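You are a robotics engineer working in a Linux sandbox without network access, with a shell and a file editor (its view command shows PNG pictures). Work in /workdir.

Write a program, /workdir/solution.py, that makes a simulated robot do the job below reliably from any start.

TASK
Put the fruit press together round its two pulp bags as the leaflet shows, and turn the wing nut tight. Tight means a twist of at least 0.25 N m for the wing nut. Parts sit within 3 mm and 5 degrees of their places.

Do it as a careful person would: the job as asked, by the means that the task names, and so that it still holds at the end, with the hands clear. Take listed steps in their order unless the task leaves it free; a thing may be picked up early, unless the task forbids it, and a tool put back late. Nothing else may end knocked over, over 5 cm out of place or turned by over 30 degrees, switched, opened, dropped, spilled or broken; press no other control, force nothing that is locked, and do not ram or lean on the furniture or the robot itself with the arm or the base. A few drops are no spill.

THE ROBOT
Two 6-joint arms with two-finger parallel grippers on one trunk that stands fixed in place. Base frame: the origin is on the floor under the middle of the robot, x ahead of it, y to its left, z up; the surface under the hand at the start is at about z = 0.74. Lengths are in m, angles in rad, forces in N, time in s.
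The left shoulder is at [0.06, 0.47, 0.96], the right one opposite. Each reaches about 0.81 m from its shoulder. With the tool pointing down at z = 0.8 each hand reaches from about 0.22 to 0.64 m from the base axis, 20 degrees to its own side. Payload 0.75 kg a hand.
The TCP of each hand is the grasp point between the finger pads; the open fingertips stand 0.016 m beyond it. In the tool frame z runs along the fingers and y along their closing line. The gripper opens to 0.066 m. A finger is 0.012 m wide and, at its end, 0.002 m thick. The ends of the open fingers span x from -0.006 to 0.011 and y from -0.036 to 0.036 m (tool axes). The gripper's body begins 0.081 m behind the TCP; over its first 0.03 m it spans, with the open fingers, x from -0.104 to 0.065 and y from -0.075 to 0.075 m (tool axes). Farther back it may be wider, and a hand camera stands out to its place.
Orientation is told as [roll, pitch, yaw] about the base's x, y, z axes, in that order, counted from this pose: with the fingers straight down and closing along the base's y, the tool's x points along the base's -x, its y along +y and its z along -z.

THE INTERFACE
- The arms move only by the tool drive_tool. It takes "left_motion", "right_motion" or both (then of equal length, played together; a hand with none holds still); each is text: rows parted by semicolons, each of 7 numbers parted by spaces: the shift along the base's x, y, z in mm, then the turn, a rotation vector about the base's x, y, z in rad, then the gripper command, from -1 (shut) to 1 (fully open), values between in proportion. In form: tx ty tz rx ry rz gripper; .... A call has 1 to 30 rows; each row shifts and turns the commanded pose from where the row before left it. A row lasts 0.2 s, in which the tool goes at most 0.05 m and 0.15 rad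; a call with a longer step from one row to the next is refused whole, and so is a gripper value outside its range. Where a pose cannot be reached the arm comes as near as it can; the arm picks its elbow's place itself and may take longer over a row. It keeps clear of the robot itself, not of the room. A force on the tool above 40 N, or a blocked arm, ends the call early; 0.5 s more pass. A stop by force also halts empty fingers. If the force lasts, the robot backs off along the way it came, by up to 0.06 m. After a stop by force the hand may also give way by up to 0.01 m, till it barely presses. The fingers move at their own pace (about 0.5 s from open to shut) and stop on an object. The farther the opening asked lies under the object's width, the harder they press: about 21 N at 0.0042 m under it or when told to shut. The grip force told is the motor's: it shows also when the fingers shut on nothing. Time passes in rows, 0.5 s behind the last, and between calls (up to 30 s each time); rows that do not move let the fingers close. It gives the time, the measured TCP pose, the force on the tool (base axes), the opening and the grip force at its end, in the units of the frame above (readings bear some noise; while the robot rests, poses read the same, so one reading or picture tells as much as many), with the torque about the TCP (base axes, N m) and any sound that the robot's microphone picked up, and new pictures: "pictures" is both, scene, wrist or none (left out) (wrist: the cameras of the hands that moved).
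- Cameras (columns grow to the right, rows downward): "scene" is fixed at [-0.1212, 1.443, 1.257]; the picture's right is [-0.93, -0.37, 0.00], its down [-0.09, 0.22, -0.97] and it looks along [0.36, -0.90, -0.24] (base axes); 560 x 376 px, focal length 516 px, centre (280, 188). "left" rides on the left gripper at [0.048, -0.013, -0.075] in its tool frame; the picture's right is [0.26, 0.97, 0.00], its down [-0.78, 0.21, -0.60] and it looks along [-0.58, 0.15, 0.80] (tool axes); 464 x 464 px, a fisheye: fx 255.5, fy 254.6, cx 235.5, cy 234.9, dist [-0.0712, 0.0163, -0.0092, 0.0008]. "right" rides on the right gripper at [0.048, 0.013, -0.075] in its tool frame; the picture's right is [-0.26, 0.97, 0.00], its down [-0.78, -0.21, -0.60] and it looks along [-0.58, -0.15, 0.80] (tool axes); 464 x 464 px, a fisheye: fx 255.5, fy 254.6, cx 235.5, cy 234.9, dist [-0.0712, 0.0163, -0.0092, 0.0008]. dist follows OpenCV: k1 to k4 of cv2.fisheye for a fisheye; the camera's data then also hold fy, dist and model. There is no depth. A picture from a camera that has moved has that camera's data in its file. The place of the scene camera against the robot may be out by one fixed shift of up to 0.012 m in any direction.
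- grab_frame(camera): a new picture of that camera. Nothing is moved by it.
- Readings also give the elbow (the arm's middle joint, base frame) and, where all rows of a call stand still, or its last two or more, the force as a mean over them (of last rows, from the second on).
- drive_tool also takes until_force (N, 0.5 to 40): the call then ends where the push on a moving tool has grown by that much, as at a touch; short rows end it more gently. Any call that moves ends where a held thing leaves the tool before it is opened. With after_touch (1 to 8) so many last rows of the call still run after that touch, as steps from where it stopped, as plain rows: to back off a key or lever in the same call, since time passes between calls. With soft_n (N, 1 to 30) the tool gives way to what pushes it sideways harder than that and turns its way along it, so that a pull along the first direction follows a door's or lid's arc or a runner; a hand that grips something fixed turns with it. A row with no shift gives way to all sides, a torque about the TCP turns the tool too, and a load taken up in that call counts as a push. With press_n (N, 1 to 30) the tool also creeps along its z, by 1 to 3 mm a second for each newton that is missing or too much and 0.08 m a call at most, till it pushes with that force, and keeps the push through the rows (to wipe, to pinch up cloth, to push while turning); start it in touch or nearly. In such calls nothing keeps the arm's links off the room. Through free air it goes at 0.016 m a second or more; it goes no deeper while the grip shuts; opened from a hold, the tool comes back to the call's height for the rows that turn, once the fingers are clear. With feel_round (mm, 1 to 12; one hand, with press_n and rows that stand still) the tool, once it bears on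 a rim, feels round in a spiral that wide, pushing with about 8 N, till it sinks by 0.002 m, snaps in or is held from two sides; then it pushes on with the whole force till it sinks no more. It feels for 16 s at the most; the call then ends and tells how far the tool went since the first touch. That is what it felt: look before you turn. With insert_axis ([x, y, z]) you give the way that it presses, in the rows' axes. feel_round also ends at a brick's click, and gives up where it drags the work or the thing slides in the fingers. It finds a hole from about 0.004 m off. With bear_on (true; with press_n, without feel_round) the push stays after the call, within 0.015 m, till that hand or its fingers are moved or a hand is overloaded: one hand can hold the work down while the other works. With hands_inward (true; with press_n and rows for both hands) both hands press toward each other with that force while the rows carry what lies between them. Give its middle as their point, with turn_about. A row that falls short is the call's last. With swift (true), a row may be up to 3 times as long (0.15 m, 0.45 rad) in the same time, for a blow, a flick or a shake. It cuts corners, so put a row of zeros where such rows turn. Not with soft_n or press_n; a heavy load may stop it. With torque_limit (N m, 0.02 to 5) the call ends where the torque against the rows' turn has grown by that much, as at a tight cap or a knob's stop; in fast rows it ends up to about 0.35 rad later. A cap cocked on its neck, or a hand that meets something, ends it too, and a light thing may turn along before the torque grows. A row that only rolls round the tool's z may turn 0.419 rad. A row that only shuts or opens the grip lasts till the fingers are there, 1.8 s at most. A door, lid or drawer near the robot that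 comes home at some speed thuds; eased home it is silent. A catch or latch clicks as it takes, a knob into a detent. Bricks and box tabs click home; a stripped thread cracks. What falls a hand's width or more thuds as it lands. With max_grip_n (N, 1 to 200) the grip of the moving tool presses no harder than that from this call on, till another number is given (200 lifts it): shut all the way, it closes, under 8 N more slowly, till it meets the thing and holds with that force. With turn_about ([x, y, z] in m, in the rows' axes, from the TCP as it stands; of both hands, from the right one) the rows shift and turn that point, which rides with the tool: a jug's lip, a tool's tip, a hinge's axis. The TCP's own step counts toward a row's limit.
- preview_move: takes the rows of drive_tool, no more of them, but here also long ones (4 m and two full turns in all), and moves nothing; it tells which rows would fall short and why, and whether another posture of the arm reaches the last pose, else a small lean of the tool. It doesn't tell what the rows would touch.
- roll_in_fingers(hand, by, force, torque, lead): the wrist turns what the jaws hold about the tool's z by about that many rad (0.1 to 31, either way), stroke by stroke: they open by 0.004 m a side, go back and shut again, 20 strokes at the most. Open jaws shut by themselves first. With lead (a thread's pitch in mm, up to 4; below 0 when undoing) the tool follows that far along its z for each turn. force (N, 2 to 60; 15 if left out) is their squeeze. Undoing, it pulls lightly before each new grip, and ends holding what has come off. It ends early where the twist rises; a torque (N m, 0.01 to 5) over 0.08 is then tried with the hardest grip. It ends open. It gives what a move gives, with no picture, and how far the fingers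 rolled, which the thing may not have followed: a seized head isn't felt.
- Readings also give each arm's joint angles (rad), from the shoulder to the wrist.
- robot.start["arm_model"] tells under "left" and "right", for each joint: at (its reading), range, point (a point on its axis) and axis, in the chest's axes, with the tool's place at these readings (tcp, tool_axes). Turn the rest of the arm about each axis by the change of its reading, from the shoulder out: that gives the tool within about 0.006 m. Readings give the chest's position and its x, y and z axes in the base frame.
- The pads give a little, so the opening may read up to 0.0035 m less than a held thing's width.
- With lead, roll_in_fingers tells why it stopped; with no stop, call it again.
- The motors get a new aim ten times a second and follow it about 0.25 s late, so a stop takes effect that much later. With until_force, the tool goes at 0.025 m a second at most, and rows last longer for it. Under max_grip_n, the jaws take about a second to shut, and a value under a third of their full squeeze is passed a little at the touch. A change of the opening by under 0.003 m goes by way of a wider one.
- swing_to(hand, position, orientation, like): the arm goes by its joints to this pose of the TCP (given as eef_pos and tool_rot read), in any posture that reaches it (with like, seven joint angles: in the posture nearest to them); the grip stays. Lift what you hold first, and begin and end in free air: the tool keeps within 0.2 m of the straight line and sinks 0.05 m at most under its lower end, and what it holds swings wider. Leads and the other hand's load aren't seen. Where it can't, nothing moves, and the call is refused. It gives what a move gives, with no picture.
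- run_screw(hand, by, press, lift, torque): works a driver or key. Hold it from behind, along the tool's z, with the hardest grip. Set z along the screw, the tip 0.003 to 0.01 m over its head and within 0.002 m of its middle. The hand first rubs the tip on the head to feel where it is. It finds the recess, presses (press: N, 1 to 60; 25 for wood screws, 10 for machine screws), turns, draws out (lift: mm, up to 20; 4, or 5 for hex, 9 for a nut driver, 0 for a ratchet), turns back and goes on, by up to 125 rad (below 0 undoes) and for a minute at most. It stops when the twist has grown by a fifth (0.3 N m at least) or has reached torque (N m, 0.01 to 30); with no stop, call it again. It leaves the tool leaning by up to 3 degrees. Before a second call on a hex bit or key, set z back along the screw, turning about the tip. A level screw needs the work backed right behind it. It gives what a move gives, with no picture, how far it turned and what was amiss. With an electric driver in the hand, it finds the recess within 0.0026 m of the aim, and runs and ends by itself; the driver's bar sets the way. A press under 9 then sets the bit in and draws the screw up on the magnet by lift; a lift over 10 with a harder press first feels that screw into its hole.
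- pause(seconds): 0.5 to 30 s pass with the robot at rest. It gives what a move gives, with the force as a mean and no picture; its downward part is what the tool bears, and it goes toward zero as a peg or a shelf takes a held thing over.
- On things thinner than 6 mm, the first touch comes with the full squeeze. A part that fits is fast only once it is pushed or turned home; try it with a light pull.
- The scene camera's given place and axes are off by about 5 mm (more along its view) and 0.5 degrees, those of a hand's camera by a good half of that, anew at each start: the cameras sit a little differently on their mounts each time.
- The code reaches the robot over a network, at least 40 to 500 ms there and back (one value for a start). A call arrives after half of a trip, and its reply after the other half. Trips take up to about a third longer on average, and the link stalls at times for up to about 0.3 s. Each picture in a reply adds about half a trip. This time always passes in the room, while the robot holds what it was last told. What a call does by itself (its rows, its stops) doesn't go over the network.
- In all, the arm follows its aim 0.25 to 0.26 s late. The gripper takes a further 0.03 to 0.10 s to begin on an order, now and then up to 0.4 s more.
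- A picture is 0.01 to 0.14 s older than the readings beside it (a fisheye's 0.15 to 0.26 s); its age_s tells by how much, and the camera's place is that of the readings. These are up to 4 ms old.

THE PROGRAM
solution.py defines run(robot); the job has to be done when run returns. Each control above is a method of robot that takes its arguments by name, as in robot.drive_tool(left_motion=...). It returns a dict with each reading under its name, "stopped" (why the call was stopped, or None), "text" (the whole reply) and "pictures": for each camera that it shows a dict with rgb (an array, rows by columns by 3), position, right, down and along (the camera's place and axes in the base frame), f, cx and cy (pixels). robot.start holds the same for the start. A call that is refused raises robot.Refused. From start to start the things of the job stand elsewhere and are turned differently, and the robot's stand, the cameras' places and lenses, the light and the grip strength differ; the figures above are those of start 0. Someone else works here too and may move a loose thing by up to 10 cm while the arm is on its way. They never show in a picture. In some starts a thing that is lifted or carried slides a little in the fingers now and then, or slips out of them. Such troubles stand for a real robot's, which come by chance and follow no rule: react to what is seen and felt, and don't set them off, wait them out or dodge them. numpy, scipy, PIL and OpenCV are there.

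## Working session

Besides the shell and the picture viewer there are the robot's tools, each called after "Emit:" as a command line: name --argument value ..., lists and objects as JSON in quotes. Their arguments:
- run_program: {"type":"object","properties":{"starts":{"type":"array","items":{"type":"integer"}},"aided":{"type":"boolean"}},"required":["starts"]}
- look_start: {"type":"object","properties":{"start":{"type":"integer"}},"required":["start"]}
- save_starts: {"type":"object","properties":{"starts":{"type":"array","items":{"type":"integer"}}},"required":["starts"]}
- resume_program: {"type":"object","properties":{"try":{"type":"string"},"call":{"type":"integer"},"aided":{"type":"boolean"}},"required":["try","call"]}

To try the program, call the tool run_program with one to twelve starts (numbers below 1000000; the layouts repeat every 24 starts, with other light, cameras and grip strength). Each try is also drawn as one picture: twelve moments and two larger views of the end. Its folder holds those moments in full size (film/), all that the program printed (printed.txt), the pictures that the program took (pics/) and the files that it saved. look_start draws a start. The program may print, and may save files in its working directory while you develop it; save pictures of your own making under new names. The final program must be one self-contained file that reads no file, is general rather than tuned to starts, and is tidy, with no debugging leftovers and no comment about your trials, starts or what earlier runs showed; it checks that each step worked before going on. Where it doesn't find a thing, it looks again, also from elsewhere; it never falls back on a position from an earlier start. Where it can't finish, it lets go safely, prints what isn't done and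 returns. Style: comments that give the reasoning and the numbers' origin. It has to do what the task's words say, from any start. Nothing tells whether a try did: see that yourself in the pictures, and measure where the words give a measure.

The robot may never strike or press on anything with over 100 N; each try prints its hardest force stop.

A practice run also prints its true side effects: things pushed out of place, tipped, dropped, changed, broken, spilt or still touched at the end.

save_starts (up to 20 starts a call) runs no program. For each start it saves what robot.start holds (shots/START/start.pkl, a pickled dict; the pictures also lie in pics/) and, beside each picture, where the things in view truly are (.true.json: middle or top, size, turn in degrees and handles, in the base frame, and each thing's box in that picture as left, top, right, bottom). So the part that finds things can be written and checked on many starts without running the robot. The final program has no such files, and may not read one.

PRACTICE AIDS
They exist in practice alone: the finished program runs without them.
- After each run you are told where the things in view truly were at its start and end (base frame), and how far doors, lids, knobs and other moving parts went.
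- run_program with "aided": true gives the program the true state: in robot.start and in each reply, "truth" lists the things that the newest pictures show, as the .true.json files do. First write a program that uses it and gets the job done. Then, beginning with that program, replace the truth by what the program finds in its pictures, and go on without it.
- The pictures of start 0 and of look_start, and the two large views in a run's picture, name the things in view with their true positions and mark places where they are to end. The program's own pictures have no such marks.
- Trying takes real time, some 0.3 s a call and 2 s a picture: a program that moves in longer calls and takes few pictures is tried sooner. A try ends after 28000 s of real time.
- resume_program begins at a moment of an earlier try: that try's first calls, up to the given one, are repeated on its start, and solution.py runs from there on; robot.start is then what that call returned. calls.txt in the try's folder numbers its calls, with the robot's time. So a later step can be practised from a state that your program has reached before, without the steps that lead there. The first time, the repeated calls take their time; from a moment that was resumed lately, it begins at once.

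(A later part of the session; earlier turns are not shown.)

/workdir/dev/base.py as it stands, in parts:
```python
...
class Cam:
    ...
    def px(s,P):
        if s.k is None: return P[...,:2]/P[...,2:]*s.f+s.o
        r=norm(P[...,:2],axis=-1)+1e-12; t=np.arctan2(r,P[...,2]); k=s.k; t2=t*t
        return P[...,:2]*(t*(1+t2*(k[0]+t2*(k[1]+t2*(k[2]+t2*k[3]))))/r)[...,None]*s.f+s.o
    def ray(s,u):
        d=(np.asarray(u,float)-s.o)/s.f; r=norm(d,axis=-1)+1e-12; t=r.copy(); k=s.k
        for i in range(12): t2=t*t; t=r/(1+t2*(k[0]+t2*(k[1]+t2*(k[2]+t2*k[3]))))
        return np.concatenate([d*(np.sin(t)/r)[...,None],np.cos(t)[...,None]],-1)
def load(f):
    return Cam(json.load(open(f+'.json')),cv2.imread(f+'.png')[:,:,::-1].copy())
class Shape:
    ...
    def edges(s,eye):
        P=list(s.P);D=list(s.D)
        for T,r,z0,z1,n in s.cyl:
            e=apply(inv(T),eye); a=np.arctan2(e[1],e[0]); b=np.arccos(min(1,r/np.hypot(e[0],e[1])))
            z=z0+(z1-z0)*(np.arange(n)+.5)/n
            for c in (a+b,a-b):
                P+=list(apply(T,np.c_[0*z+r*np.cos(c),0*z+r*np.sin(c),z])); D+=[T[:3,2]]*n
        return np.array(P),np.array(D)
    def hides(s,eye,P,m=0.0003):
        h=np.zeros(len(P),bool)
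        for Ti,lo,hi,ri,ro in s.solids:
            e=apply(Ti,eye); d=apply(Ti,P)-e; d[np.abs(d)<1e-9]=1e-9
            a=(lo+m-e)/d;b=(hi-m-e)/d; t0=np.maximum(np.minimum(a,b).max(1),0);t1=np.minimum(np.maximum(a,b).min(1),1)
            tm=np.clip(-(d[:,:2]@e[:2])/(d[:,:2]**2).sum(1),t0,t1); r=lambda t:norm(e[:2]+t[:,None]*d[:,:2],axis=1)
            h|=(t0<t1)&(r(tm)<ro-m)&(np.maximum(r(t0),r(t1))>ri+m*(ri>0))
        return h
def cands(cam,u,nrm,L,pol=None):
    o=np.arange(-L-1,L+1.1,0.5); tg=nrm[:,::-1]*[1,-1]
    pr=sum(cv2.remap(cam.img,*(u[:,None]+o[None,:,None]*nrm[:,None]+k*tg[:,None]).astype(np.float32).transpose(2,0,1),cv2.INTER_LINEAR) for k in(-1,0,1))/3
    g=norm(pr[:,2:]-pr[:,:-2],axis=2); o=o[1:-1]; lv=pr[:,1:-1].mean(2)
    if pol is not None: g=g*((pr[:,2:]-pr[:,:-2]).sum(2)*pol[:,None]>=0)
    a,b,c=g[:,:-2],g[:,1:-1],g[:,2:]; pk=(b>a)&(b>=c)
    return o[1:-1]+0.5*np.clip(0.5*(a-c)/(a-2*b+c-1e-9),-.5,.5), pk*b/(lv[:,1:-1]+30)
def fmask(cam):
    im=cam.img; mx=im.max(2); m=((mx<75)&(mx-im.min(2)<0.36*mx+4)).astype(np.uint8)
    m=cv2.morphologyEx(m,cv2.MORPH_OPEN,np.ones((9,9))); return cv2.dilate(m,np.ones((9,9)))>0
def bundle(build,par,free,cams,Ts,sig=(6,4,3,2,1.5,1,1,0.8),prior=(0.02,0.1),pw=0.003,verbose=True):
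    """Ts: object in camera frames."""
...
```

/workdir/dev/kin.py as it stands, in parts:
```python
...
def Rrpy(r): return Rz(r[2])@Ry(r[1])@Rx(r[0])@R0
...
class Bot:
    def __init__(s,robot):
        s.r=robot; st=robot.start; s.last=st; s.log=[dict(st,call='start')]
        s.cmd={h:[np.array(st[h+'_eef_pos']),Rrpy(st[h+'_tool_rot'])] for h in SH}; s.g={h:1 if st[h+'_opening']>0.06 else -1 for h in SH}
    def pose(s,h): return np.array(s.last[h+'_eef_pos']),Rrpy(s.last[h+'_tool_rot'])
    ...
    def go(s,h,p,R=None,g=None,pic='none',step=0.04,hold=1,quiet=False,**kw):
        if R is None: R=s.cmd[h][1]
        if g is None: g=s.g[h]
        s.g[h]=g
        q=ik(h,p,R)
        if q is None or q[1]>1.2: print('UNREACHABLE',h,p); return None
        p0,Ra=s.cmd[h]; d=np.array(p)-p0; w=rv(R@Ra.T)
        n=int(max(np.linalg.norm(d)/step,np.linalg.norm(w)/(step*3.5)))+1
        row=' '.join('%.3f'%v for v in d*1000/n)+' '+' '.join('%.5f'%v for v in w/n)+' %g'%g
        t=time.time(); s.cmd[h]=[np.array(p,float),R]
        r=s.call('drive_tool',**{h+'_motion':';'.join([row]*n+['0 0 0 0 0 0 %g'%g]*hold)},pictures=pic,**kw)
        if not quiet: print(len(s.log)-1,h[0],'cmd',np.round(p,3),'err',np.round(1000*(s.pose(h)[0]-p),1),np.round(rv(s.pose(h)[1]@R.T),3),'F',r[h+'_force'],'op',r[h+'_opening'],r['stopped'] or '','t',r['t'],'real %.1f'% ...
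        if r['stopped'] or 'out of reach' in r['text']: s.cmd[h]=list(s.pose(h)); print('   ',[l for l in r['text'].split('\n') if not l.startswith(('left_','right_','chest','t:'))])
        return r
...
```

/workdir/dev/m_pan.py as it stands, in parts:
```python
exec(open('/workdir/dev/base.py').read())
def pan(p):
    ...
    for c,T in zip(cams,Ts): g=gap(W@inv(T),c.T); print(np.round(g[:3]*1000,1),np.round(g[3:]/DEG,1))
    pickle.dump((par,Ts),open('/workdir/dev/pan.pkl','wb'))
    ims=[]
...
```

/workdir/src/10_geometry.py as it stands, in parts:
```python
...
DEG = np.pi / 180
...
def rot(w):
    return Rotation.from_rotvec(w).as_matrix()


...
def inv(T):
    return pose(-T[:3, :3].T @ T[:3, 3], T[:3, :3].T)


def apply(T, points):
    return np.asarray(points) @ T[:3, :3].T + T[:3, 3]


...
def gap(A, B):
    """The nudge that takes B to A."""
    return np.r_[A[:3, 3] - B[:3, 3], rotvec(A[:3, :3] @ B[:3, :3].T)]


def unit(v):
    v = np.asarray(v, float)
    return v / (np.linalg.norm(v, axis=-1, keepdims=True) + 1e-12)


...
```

```bash
cd /workdir
cat > dev/cal1.py <<'E'
__name__='x'
exec(open('/workdir/dev/m_pan.py').read())
sys.path.insert(0,'/workdir/dev'); import kin
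par=pickle.load(open('/workdir/dev/pan.pkl','rb'))[0]; par['ri']=0.1015; sh=pan(par); W=pose([0.45,0.02,0.74])
def coarse2(cam,T):
    eye=inv(T)[:3,3]; P,Dn=sh.edges(eye); ok=~sh.hides(eye,P); P,Dn=P[ok][::2],Dn[ok][::2]
    im=cv2.GaussianBlur(np.log(cam.img+20),(0,0),1.5); gx=cv2.Sobel(im,cv2.CV_32F,1,0)/8; gy=cv2.Sobel(im,cv2.CV_32F,0,1)/8; mk=fmask(cam); gx[mk]=0;gy[mk]=0
    u=cam.px(apply(T,P)); t=unit(cam.px(apply(T,P+1e-4*Dn))-u); s=np.arange(-36,37,2); S=np.stack(np.meshgrid(s,s),-1).reshape(-1,2)
    ui=np.clip(np.round(u[None]+S[:,None]),0,463).astype(int); X,Y=gx[ui[...,1],ui[...,0]],gy[ui[...,1],ui[...,0]]
    sc=(np.minimum(norm(X*t[:,1:]-Y*t[:,:1],axis=2),0.1)-np.minimum(norm(X*t[:,:1]+Y*t[:,1:],axis=2),0.1)).mean(1)
    c=u.mean(0); a,b=cam.ray(c),cam.ray(c+S[sc.argmax()]); return pose(R=rot(np.cross(a,b)))@T
out={}
for s in map(int,sys.argv[2:]):
    L=pickle.load(open(f'/workdir/runs/007_start{s}/log.pkl','rb')); D=[]
    for i,r in enumerate(L[:-8]):
        for h,c in r.get('pictures',{}).items():
            if h=='scene' or i==0 or r[h+'_opening']<0.06: continue
            cam=Cam(c); T=coarse2(cam,inv(cam.T)@W)
            _,(T,)=bundle(lambda p:sh,par,[],[cam],[T],sig=(7,5,4,3,2,1.5,1,1,.8),verbose=False)
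            eye=inv(T)[:3,3]; P,Dn=sh.edges(eye); u=cam.px(apply(T,P)); t=unit(cam.px(apply(T,P+1e-4*Dn))-u); ui=np.clip(u,0,463).astype(int)
            ok=~sh.hides(eye,P)&~fmask(cam)[ui[:,1],ui[:,0]]&(norm(u-cam.o,axis=1)<230); off,st=cands(cam,u[ok],t[ok][:,::-1]*[1,-1],3); q=(((np.abs(off)<1)*st).max(1)>0.04).mean()
            tool=pose(r[h+'_eef_pos'],kin.Rrpy(r[h+'_tool_rot']))
            D.append(dict(i=i,h=h,tool=tool,read=cam.T,true=W@inv(T),q=kin.ik(h,tool[:3,3],tool[:3,:3]),qc=kin.ik(h,*r['cmd'][h]),qp=kin.ik(h,*L[i-1]['cmd'][h]) if i>1 else None,good=q,n=ok.sum()))
    out[s]=D
pickle.dump(out,open(sys.argv[1],'wb'))
E
export OMP_NUM_THREADS=1; time (python3 dev/cal1.py dev/calA.pkl 2 26 50 & python3 dev/cal1.py dev/calB.pkl 74 98; wait)
python3 - <<'E'
exec(open('/workdir/dev/base.py').read())
C=pickle.load(open('dev/calA.pkl','rb'))
np.set_printoptions(precision=1)
for d in C[2][:22]:
    g=gap(d['true'],d['read']); print(d['i'],d['h'][0],'q',np.round(d['q'],1),'dp',g[:3]*1000,'dr',g[3:]/DEG,'%.2f'%d['good'],d['n'])
E
```

```text
3 r q [ 1.1  0.5  1.  -0.2  1.4 -2.8] dp [-18.   -4.5  -3. ] dr [-0.1  1.2  2.4] 0.91 827
5 r q [ 1.1  0.5  1.  -0.2  1.4 -2.8] dp [-18.3  -4.4  -3.1] dr [-0.1  1.2  2.4] 0.92 828
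7 r q [ 1.1  0.5  1.  -0.2  1.4 -2.8] dp [-17.8  -4.6  -3.2] dr [-0.1  1.2  2.4] 0.91 831
9 r q [ 1.1  0.5  1.  -0.2  1.4 -2.8] dp [-17.9  -4.7  -3. ] dr [-0.   1.2  2.5] 0.89 830
11 r q [ 1.1  0.5  1.  -0.2  1.4 -2.8] dp [-18.3  -4.2  -3. ] dr [-0.2  1.2  2.3] 0.91 830
12 r q [ 1.   0.2  1.7 -0.1  0.9  0.2] dp [-13.   -2.8   1.4] dr [0.2 0.6 1.7] 0.84 807
13 r q [ 0.9  0.1  1.8 -0.1  0.6 -0.3] dp [-11.7  -3.8   0.9] dr [0.2 0.3 1.3] 0.86 811
14 r q [ 0.8  0.4  1.3  0.2  1.4 -0.7] dp [-15.4  -3.6  -0.7] dr [2.  0.6 2.4] 0.83 760
15 r q [0.7 0.1 1.9 0.7 0.5 1.4] dp [-11.7  -8.5  -0.1] dr [ 0.6 -1.   0.6] 0.88 823
16 r q [ 0.6  0.6  1.   0.3  1.4 -1. ] dp [-14.4  -2.6   0.1] dr [ 2.  -0.4  2.2] 0.86 815
17 r q [ 1.1  0.4  1.3 -0.3  1.1  0.7] dp [-11.7  -3.5   1.6] dr [-0.4  1.2  2. ] 0.88 821
18 r q [0.7 0.2 1.6 0.3 0.7 1.6] dp [-13.3  -9.5  -0.1] dr [ 0.9 -0.8  1.4] 0.91 824
20 r q [0.7 0.2 1.6 0.3 0.7 1.7] dp [-13.9  -9.1  -0. ] dr [ 0.8 -0.8  1.3] 0.88 820
22 r q [0.7 0.2 1.6 0.3 0.7 1.7] dp [-13.8  -8.8   0.3] dr [ 0.7 -0.8  1.3] 0.88 820
24 r q [0.7 0.2 1.6 0.3 0.7 1.7] dp [-14.4  -9.4  -0.3] dr [ 0.9 -0.8  1.2] 0.89 821
26 r q [0.7 0.2 1.6 0.3 0.7 1.7] dp [-13.5  -8.8  -0.1] dr [ 0.8 -0.7  1.3] 0.90 826
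27 r q [ 0.8  0.5  1.   0.   1.5 -0. ] dp [-11.9  -3.5   0.9] dr [1.2 1.1 2.6] 0.89 809
28 r q [0.7 0.6 1.  0.4 1.5 0.9] dp [-11.4  -4.7   2.6] dr [1.9 0.1 2.2] 0.94 740
29 r q [0.5 0.6 1.  0.5 1.6 0.4] dp [-12.2  -7.6   0.5] dr [ 2.9 -0.7  2. ] 0.85 758
30 r q [ 0.8  0.8  0.4  0.1  1.9 -0.6] dp [-14.8  -3.2  -2.1] dr [1.6 1.  3. ] 0.89 804
31 r q [ 0.9  0.5  1.2  0.2  1.2 -0.5] dp [-12.4  -2.    1.3] dr [1.3 0.5 2.2] 0.91 829
32 r q [ 0.9  0.3  1.3 -0.1  1.3  0.5] dp [-12.1  -3.8   1.4] dr [0.6 1.3 2.2] 0.88 736
real	0m59.822s
user	1m36.148s
sys	0m3.919s
```

```bash
cd /workdir; ls; ls dev src runs; cat solution.py
```

```text
dev
pics
runs
shots
solution.py
src
start0
v
dev:
__pycache__
bag.pkl
base.py
cal1.py
calA.pkl
calB.pkl
crop.py
hoop.pkl
kin.py
m_pan.py
m_parts.py
mont.py
montage.py
nut.pkl
pan.pkl
plate.pkl
screen.pkl
washer.pkl

runs:
002_start1
004_start1
005_start2
006_start11
006_start2
006_start7
007_start2
007_start26
007_start50
007_start74
007_start98

src:
10_geometry.py
import sys; sys.path.insert(0,'/workdir/dev')
from kin import *
HAND=np.array([[0,0,.016],[.065,0,-.075],[-.104,0,-.096],[.035,.075,-.081],[-.035,.075,-.081],[.035,-.075,-.081],[-.035,-.075,-.081]])
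def run(robot):
    b=Bot(robot); rng=np.random.default_rng(int(robot.start['pictures']['scene']['position'][0]*1e4)%1000)
    c=np.array([0.45,0.02,0.8])
    low=lambda p,R:(p+HAND@R.T)[:,2].min()
    try:
      for h in('right','left'):
        o='left' if h=='right' else 'right'
        b.goq(o,ik(o,[0.35,-0.5*SG[o],1.03],ori(0,0)))
        b.goq(h,ik(h,[0.35,-0.2*SG[h],1.03],ori(40*SG[h],0)))
        n=0
        while n<26:
            p=np.array([rng.uniform(.25,.58),rng.uniform(-.25,.25),rng.uniform(.98,1.06)])
            R=ori(azim(h,p)+rng.uniform(-90,90),rng.uniform(-10,55),0 if rng.random()<.5 else rng.uniform(-170,170))
            q=ik(h,p,R)
            if q is None or q[4]<.3 or q[4]>2.05 or abs(q[3])>2 or abs(q[5])>2.9 or q[2]<.5 or q[1]>1.1: continue
            v=R.T@(c-p)-[.048,0,-.075]; d=np.linalg.norm(v); v/=d
            if d>.34 or not -.45<v[0]<-.05 or abs(v[1])>.22 or v[2]<0: continue
            if min(low(*x) for x in jpath(h,ik(h,*b.cmd[h]),q))<.97: continue
            b.goq(h,q,pic='wrist',hold=2); n+=1
            if n in(1,8,15):
                for j in ([0,3],[1,4],[2,5])[n//7]:
                    for s in(1,-1):
                        e=np.zeros(6); e[j]=s*.06 if j not in (1,2) else -.06*(s>0)
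                        b.goq(h,q+e,hold=0); b.goq(h,q,pic='wrist',hold=2)
        for g in (0.3,-0.4,-0.75,-1,1): b.goq(h,ik(h,[0.35,-0.3*SG[h],1.03],ori(30*SG[h],10)),g=g,pic='wrist',hold=5)
      b.goq('left',ik('left',[0.35,0.5,1.03],ori(0,0)))
      h='right'; c[2]=0; az=azim(h,c)-15; R=ori(az,10,90); u=np.array([-np.cos(az*D),-np.sin(az*D),0]); p=c+0.1*u
      b.goq(h,ik(h,p+[0,0,0.98],R),g=0.3); b.go(h,p+[0,0,0.84],R,quiet=True); b.go(h,p+[0,0,0.77],R,until_force=12,quiet=True)
      b.go(h,b.cmd[h][0]+[0,0,0.002],R,g=-1,hold=4,quiet=True)
      b.go(h,b.cmd[h][0]+[-.11,-.02,0],R,step=0.01,quiet=True)
      b.go(h,b.cmd[h][0]+[.012,0,0],R,g=0.3,hold=3,quiet=True)
      b.go(h,b.cmd[h][0]+[0,0,0.2],R,pic='both',quiet=True)
    finally: b.save()
```

```bash
cd /workdir; cat dev/kin.py; cat src/10_geometry.py; cat dev/base.py
```

```text
import numpy as np, pickle, json, time
from scipy.spatial.transform import Rotation as Rot
R0=np.diag([-1.,1,-1])
def Rx(a): c,s=np.cos(a),np.sin(a); return np.array([[1,0,0],[0,c,-s],[0,s,c]])
def Ry(a): c,s=np.cos(a),np.sin(a); return np.array([[c,0,s],[0,1,0],[-s,0,c]])
def Rz(a): c,s=np.cos(a),np.sin(a); return np.array([[c,-s,0],[s,c,0],[0,0,1]])
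def Rrpy(r): return Rz(r[2])@Ry(r[1])@Rx(r[0])@R0
def rv(R): return Rot.from_matrix(R).as_rotvec()
def ex(w): return Rot.from_rotvec(w).as_matrix()
D=np.pi/180
def ori(az,tilt,roll=0): return Rz(az*D)@Ry(-tilt*D)@R0@Rz(roll*D)
SH={'left':np.array([0.06,0.47,0.96]),'right':np.array([0.06,-0.47,0.96])}
SG={'left':-1,'right':1}
L1=np.hypot(0.3,0.05955);A1=np.arctan2(0.05955,0.3);L2=0.3;L3=0.1998
F=np.array([[0,0,1.],[0,1,0],[-1,0,0]])  # tool axes at zero wrist
def q6(h,j):
    s=SG[h]; return np.array([s*j[0],j[1],j[3],s*j[4],j[5],s*j[6]])
def fk(h,q,frames=False):
    Ra=Rz(q[0]); Rb=Ra@Ry(q[1]); e=SH[h]+Rb@[0.05955,0,0.3]
    Rc=Rb@Ry(q[2]-np.pi/2); w=e+Rc@[L2,0,0]
    Rd=Rc@Rx(q[3]); Re=Rd@Ry(q[4]); Rf=Re@Rx(q[5]); p=w+Rf@[L3,0,0]
    if frames: return p,Rf@F,np.array([SH[h],SH[h],e,w,w,w]),np.array([[0,0,1],Ra[:,1],Ra[:,1],Rc[:,0],Rd[:,1],Re[:,0]])
    return p,Rf@F
def ik(h,p,R,flip=False):
    w=np.array(p)-L3*R[:,2]-SH[h]; q0=np.arctan2(w[1],w[0]); r=np.hypot(w[0],w[1]); d=np.hypot(r,w[2])
    if d>=L1+L2: return None
    up=np.arctan2(r,w[2])-np.arccos((L1*L1+d*d-L2*L2)/(2*L1*d)); q1=up-A1
    bend=np.pi-np.arccos((L1*L1+L2*L2-d*d)/(2*L1*L2)); q2=bend+A1
    M=(Rz(q0)@Ry(q1+q2-np.pi/2)).T@R@F.T
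    q4=np.arccos(np.clip(M[0,0],-1,1)); q3=np.arctan2(M[1,0],-M[2,0]); q5=np.arctan2(M[0,1],M[0,2])
    if flip: q4=-q4; q3=(q3+2*np.pi)%(2*np.pi)-np.pi; q5=(q5+2*np.pi)%(2*np.pi)-np.pi
    return np.array([q0,q1,q2,q3,q4,q5])
def azim(h,p): return np.degrees(np.arctan2(p[1]-SH[h][1],p[0]-SH[h][0]))
class Bot:
    def __init__(s,robot):
        s.r=robot; st=robot.start; s.last=st; s.log=[dict(st,call='start')]
        s.cmd={h:[np.array(st[h+'_eef_pos']),Rrpy(st[h+'_tool_rot'])] for h in SH}; s.g={h:1 if st[h+'_opening']>0.06 else -1 for h in SH}
    def pose(s,h): return np.array(s.last[h+'_eef_pos']),Rrpy(s.last[h+'_tool_rot'])
    def call(s,name,**kw):
        r=getattr(s.r,name)(**kw); s.last=r; s.log.append(dict(r,call=(name,kw),cmd={h:[c.copy() for c in s.cmd[h]] for h in SH})); return r
    def go(s,h,p,R=None,g=None,pic='none',step=0.04,hold=1,quiet=False,**kw):
        if R is None: R=s.cmd[h][1]
        if g is None: g=s.g[h]
        s.g[h]=g
        q=ik(h,p,R)
        if q is None or q[1]>1.2: print('UNREACHABLE',h,p); return None
        p0,Ra=s.cmd[h]; d=np.array(p)-p0; w=rv(R@Ra.T)
        n=int(max(np.linalg.norm(d)/step,np.linalg.norm(w)/(step*3.5)))+1
        row=' '.join('%.3f'%v for v in d*1000/n)+' '+' '.join('%.5f'%v for v in w/n)+' %g'%g
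        t=time.time(); s.cmd[h]=[np.array(p,float),R]
        r=s.call('drive_tool',**{h+'_motion':';'.join([row]*n+['0 0 0 0 0 0 %g'%g]*hold)},pictures=pic,**kw)
        if not quiet: print(len(s.log)-1,h[0],'cmd',np.round(p,3),'err',np.round(1000*(s.pose(h)[0]-p),1),np.round(rv(s.pose(h)[1]@R.T),3),'F',r[h+'_force'],'op',r[h+'_opening'],r['stopped'] or '','t',r['t'],'real %.1f'%(time.time()-t))
        if r['stopped'] or 'out of reach' in r['text']: s.cmd[h]=list(s.pose(h)); print('   ',[l for l in r['text'].split('\n') if not l.startswith(('left_','right_','chest','t:'))])
        return r
    def save(s,f='log.pkl'): pickle.dump(s.log,open(f,'wb'))
def jpath(h,qa,qb):
    n=1
    while True:
        P=[fk(h,qa+(qb-qa)*i/n) for i in range(n+1)]
        if all(np.linalg.norm(b[0]-a[0])<0.047 and np.linalg.norm(rv(b[1]@a[1].T))<0.145 for a,b in zip(P,P[1:])) and np.abs(qb-qa).max()/n<0.2: return P
        n+=1
def goq(s,h,q,g=None,pic='none',hold=1):
    if g is None: g=s.g[h]
    s.g[h]=g
    P=jpath(h,ik(h,*s.cmd[h]),q)
    rows=[' '.join('%.3f'%v for v in (b[0]-a[0])*1000)+' '+' '.join('%.5f'%v for v in rv(b[1]@a[1].T))+' %g'%g for a,b in zip(P,P[1:])]+['0 0 0 0 0 0 %g'%g]*hold
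    s.cmd[h]=list(P[-1])
    while rows:
        r=s.call('drive_tool',**{h+'_motion':';'.join(rows[:30])},pictures=pic if len(rows)<=30 else 'none'); rows=rows[30:]
        if r['stopped'] or 'out of reach' in r['text']:
            print('short',h,np.round(q,2),[l for l in r['text'].split('\n') if not l.startswith(('left_','right_','chest','t:'))][0][:150]); s.cmd[h]=list(s.pose(h)); break
    return r
Bot.goq=goq
# ---------------------------------------------------------------- geometry
DEG = np.pi / 180
UP = np.array([0.0, 0.0, 1.0])


def rot(w):
    return Rotation.from_rotvec(w).as_matrix()


def rotvec(R):
    return Rotation.from_matrix(R).as_rotvec()


def rx(a):
    c, s = math.cos(a), math.sin(a)
    return np.array([[1, 0, 0], [0, c, -s], [0, s, c]])


def ry(a):
    c, s = math.cos(a), math.sin(a)
    return np.array([[c, 0, s], [0, 1, 0], [-s, 0, c]])


def rz(a):
    c, s = math.cos(a), math.sin(a)
    return np.array([[c, -s, 0], [s, c, 0], [0, 0, 1]])


def pose(p=(0, 0, 0), R=None):
    T = np.eye(4)
    T[:3, 3] = p
    if R is not None:
        T[:3, :3] = R
    return T


def inv(T):
    return pose(-T[:3, :3].T @ T[:3, 3], T[:3, :3].T)


def apply(T, points):
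    return np.asarray(points) @ T[:3, :3].T + T[:3, 3]


def shifted(T, d):
    return pose(T[:3, 3] + d, T[:3, :3])


def nudged(T, x):
    """T shifted by x[:3] and turned by x[3:] about its own origin, both in the outer axes."""
    return pose(T[:3, 3] + x[:3], rot(x[3:]) @ T[:3, :3])


def gap(A, B):
    """The nudge that takes B to A."""
    return np.r_[A[:3, 3] - B[:3, 3], rotvec(A[:3, :3] @ B[:3, :3].T)]


def unit(v):
    v = np.asarray(v, float)
    return v / (np.linalg.norm(v, axis=-1, keepdims=True) + 1e-12)


def wrap(a, period=2 * np.pi):
    return (a + period / 2) % period - period / 2


def heading(a):
    return np.array([math.cos(a), math.sin(a), 0.0])


def yaw_of(T):
    return math.atan2(T[1, 0] - T[0, 1], T[0, 0] + T[1, 1])


def tilt_of(T):
    return math.acos(np.clip(T[2, 2], -1, 1))


import math, numpy as np, cv2, pickle, json, sys, os, time, itertools
from scipy.spatial.transform import Rotation
from scipy.spatial import ConvexHull
from scipy.optimize import least_squares
from numpy.linalg import norm
np.set_printoptions(suppress=True,linewidth=170,precision=4)
exec(open('/workdir/src/10_geometry.py').read())
class Cam:
    def __init__(s,c,rgb=None):
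        s.rgb=c['rgb'] if rgb is None else rgb; s.c=c
        s.T=pose(c['position'],Rotation.from_matrix(np.array([c['right'],c['down'],c['along']]).T).as_matrix())
        s.f=np.array([c['f'],c.get('fy',c['f'])]); s.o=np.array([c['cx'],c['cy']]); s.k=c.get('dist')
        s.img=cv2.GaussianBlur(s.rgb.astype(np.float32),(0,0),0.6)
    def px(s,P):
        if s.k is None: return P[...,:2]/P[...,2:]*s.f+s.o
        r=norm(P[...,:2],axis=-1)+1e-12; t=np.arctan2(r,P[...,2]); k=s.k; t2=t*t
        return P[...,:2]*(t*(1+t2*(k[0]+t2*(k[1]+t2*(k[2]+t2*k[3]))))/r)[...,None]*s.f+s.o
    def ray(s,u):
        d=(np.asarray(u,float)-s.o)/s.f; r=norm(d,axis=-1)+1e-12; t=r.copy(); k=s.k
        for i in range(12): t2=t*t; t=r/(1+t2*(k[0]+t2*(k[1]+t2*(k[2]+t2*k[3]))))
        return np.concatenate([d*(np.sin(t)/r)[...,None],np.cos(t)[...,None]],-1)
def load(f):
    return Cam(json.load(open(f+'.json')),cv2.imread(f+'.png')[:,:,::-1].copy())
class Shape:
    def __init__(s): s.P=[];s.D=[];s.solids=[];s.cyl=[];s.B={}
    def bright(s,n,b):
        for i in range(len(s.P)-n,len(s.P)): s.B[i]=b(s.P[i]) if callable(b) else b
    def line(s,a,b,T=np.eye(4),step=0.003):
        a,b=np.array(a,float),np.array(b,float); n=max(2,int(norm(b-a)/step)); t=(np.arange(n)+.5)/n
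        s.P+=list(apply(T,a+t[:,None]*(b-a))); s.D+=[T[:3,:3]@unit(b-a)]*n
    def arc(s,r,z,T=np.eye(4),a0=0,a1=2*np.pi,n=48):
        a=a0+(a1-a0)*(np.arange(n)+.5)/n
        s.P+=list(apply(T,np.c_[r*np.cos(a),r*np.sin(a),0*a+z])); s.D+=list(np.c_[-np.sin(a),np.cos(a),0*a]@T[:3,:3].T)
    def seg(s,a,b,T=np.eye(4),n=6):
        a,b=np.array(a,float),np.array(b,float); t=(np.arange(n)+.5)/n
        s.P+=list(apply(T,a+t[:,None]*(b-a))); s.D+=[T[:3,:3]@unit(b-a)]*n
    def solid(s,lo,hi,T=np.eye(4),ri=0,ro=9): s.solids.append((inv(T),np.array(lo,float),np.array(hi,float),ri,ro))
    def tube(s,ri,ro,z0,z1,T=np.eye(4),n=48,sil=8,bottom=True,top=True):
        s.solid([-9,-9,z0],[9,9,z1],T,ri,ro)
        for z in [z0]*bottom+[z1]*top:
            s.arc(ro,z,T,n=n)
            if ri: s.arc(ri,z,T,n=n)
        if sil: s.cyl.append((T,ro,z0,z1,sil))
    def box(s,lo,hi,T=np.eye(4),n=(6,6,6),bottom=True):
        s.solid(lo,hi,T); c=np.array([lo,hi])
        for ax in range(3):
            for i,j in itertools.product((0,1),(0,1)):
                a=np.zeros(3); a[(ax+1)%3]=c[i,(ax+1)%3]; a[(ax+2)%3]=c[j,(ax+2)%3]; b=a.copy(); a[ax]=lo[ax]; b[ax]=hi[ax]
                if not bottom and ax<2 and a[2]==lo[2]: continue
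                if n[ax]: s.seg(a,b,T,n[ax])
    def edges(s,eye):
        P=list(s.P);D=list(s.D)
        for T,r,z0,z1,n in s.cyl:
            e=apply(inv(T),eye); a=np.arctan2(e[1],e[0]); b=np.arccos(min(1,r/np.hypot(e[0],e[1])))
            z=z0+(z1-z0)*(np.arange(n)+.5)/n
            for c in (a+b,a-b):
                P+=list(apply(T,np.c_[0*z+r*np.cos(c),0*z+r*np.sin(c),z])); D+=[T[:3,2]]*n
        return np.array(P),np.array(D)
    def hides(s,eye,P,m=0.0003):
        h=np.zeros(len(P),bool)
        for Ti,lo,hi,ri,ro in s.solids:
            e=apply(Ti,eye); d=apply(Ti,P)-e; d[np.abs(d)<1e-9]=1e-9
            a=(lo+m-e)/d;b=(hi-m-e)/d; t0=np.maximum(np.minimum(a,b).max(1),0);t1=np.minimum(np.maximum(a,b).min(1),1)
            tm=np.clip(-(d[:,:2]@e[:2])/(d[:,:2]**2).sum(1),t0,t1); r=lambda t:norm(e[:2]+t[:,None]*d[:,:2],axis=1)
            h|=(t0<t1)&(r(tm)<ro-m)&(np.maximum(r(t0),r(t1))>ri+m*(ri>0))
        return h
def cands(cam,u,nrm,L,pol=None):
    o=np.arange(-L-1,L+1.1,0.5); tg=nrm[:,::-1]*[1,-1]
    pr=sum(cv2.remap(cam.img,*(u[:,None]+o[None,:,None]*nrm[:,None]+k*tg[:,None]).astype(np.float32).transpose(2,0,1),cv2.INTER_LINEAR) for k in(-1,0,1))/3
    g=norm(pr[:,2:]-pr[:,:-2],axis=2); o=o[1:-1]; lv=pr[:,1:-1].mean(2)
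    if pol is not None: g=g*((pr[:,2:]-pr[:,:-2]).sum(2)*pol[:,None]>=0)
    a,b,c=g[:,:-2],g[:,1:-1],g[:,2:]; pk=(b>a)&(b>=c)
    return o[1:-1]+0.5*np.clip(0.5*(a-c)/(a-2*b+c-1e-9),-.5,.5), pk*b/(lv[:,1:-1]+30)
def fmask(cam):
    im=cam.img; mx=im.max(2); m=((mx<75)&(mx-im.min(2)<0.36*mx+4)).astype(np.uint8)
    m=cv2.morphologyEx(m,cv2.MORPH_OPEN,np.ones((9,9))); return cv2.dilate(m,np.ones((9,9)))>0
def bundle(build,par,free,cams,Ts,sig=(6,4,3,2,1.5,1,1,0.8),prior=(0.02,0.1),pw=0.003,verbose=True):
    """Ts: object in camera frames."""
    par=dict(par); Ts=list(Ts); T0=list(Ts); par0=dict(par); masks=[fmask(c) for c in cams]
    for sg in sig:
        sh=build(par); data=[]
        fr=free if sg<=2 else []
        shs=[build(dict(par,**{k:par[k]+1e-5})) for k in fr]
        for cam,T,mk in zip(cams,Ts,masks):
            eye=inv(T)[:3,3]; P,Dn=sh.edges(eye); u=cam.px(apply(T,P)); t=cam.px(apply(T,P+1e-4*Dn))-u
            ok=~sh.hides(eye,P)&(u>4).all(1)&(u<459).all(1)&(norm(u-cam.o,axis=1)<235); ui=np.clip(u,0,463).astype(int); ok&=~mk[ui[:,1],ui[:,0]]
            B=np.array([sh.B.get(i,np.zeros(3)) for i in range(len(P))])[ok]
            P,u,t=P[ok],u[ok],unit(t[ok]); n=t[:,::-1]*[1,-1]
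            off,st=cands(cam,u,n,max(3,int(2.5*sg)),np.sign(((cam.px(apply(T,P+1e-4*B))-u)*n).sum(1).round(9)))
            Jp=[((cam.px(apply(nudged(T,1e-5*e),P))-u)*n).sum(1)/1e-5 for e in np.eye(6)]
            Jq=[((cam.px(apply(T,s2.edges(eye)[0][ok]))-u)*n).sum(1)/1e-5 for s2 in shs]
            data.append((np.array(Jp+Jq).T,off,np.minimum(st,0.4)))
        N=6*len(cams)+len(fr); x=np.zeros(N)
        for it in range(8):
            H=np.zeros((N,N));g=np.zeros(N);res=[]
            for i,(J,off,st) in enumerate(data):
                idx=np.r_[6*i:6*i+6,6*len(cams):N]; d=off-(J@x[idx])[:,None]; w=st**2*np.exp(-.5*(d/sg)**2); W=w.sum(1)
                r=(w*d).sum(1)/(W+1e-12); W=W/(W+0.003)
                H[np.ix_(idx,idx)]+=J.T@(J*W[:,None]); g[idx]+=J.T@(W*r); res.append((np.sqrt((W*r*r).sum()/W.sum()),W.mean()))
                pr=1/np.repeat(prior,3)**2; H[idx[:6],idx[:6]]+=pr; g[idx[:6]]-=pr*(x[idx[:6]]+gap(Ts[i],T0[i]))
            for j,k in enumerate(fr): H[N-len(fr)+j,N-len(fr)+j]+=1/pw**2; g[N-len(fr)+j]-=(x[N-len(fr)+j]+par[k]-par0[k])/pw**2
            x+=np.linalg.solve(H,g)
        Ts=[nudged(T,x[6*i:6*i+6]) for i,T in enumerate(Ts)]
        for j,k in enumerate(fr): par[k]+=x[6*len(cams)+j]
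    if verbose:
        C=np.sqrt(np.diag(np.linalg.inv(H)))*0.5
        print(' '.join('%s=%.2f(%.2f)'%(k,par[k]*1000,1000*C[6*len(cams)+j]) for j,k in enumerate(fr))); print('rms/found',np.round(res,2).tolist())
    return par,Ts
def overlay(cam,items,S=3,box=None,gam=0.7):
    im=cv2.resize((255*(cam.rgb/255.)**gam).astype(np.uint8),None,fx=S,fy=S,interpolation=cv2.INTER_CUBIC); U=[]
    for sh,T in items:
        eye=inv(T)[:3,3]; P,Dn=sh.edges(eye); ok=~sh.hides(eye,P); u=(cam.px(apply(T,P[ok]))+.5)*S-.5; U.append(u)
        for p in u: cv2.circle(im,(int(p[0]*16),int(p[1]*16)),18,(0,255,255),-1,cv2.LINE_AA,4)
    U=np.clip(np.vstack(U),0,464*S); lo=np.maximum(U.min(0)-25,0).astype(int); hi=(U.max(0)+25).astype(int)
    return im[lo[1]:hi[1],lo[0]:hi[0]][::-1,::-1]
def sheet(ims,out,W=1800):
    rows=[[]]
    for i in ims:
        if sum(j.shape[1] for j in rows[-1])+i.shape[1]>W and rows[-1]: rows.append([])
        rows[-1].append(i)
    R=[np.hstack([cv2.copyMakeBorder(np.ascontiguousarray(i),0,max(j.shape[0] for j in r)-i.shape[0],0,2,0) for i in r]) for r in rows]
    w=max(r.shape[1] for r in R); cv2.imwrite(out,np.vstack([cv2.copyMakeBorder(r,0,2,0,w-r.shape[1],0) for r in R])[:,:,::-1])
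def coarse(sh,cam,T,span=30):
    eye=inv(T)[:3,3]; P,Dn=sh.edges(eye); ok=~sh.hides(eye,P); P,Dn=P[ok],Dn[ok]
    im=cv2.GaussianBlur(np.log(cam.img+20),(0,0),1.2); gx=cv2.Sobel(im,cv2.CV_32F,1,0)/8; gy=cv2.Sobel(im,cv2.CV_32F,0,1)/8; mk=fmask(cam); gx[mk]=0;gy[mk]=0
    best=(-1,T)
    for a in np.arange(-span,span+1,2)/255:
      for b in np.arange(-span,span+1,2)/255:
        z=unit(T[:3,3]); e1=unit(np.cross(z,[0,1,0])); T2=pose(R=rot(a*e1+b*np.cross(z,e1)))@T
        u=cam.px(apply(T2,P)); t=unit(cam.px(apply(T2,P+1e-4*Dn))-u); ui=np.clip(np.round(u),0,463).astype(int)
        X,Y=gx[ui[:,1],ui[:,0]],gy[ui[:,1],ui[:,0]]
        sc=(np.minimum(norm(X*t[:,1:]-Y*t[:,:1],axis=1),0.1)-np.minimum(norm(X*t[:,:1]+Y*t[:,1:],axis=1),0.1)).mean()
        if sc>best[0]: best=(sc,T2)
    return best[1]
```

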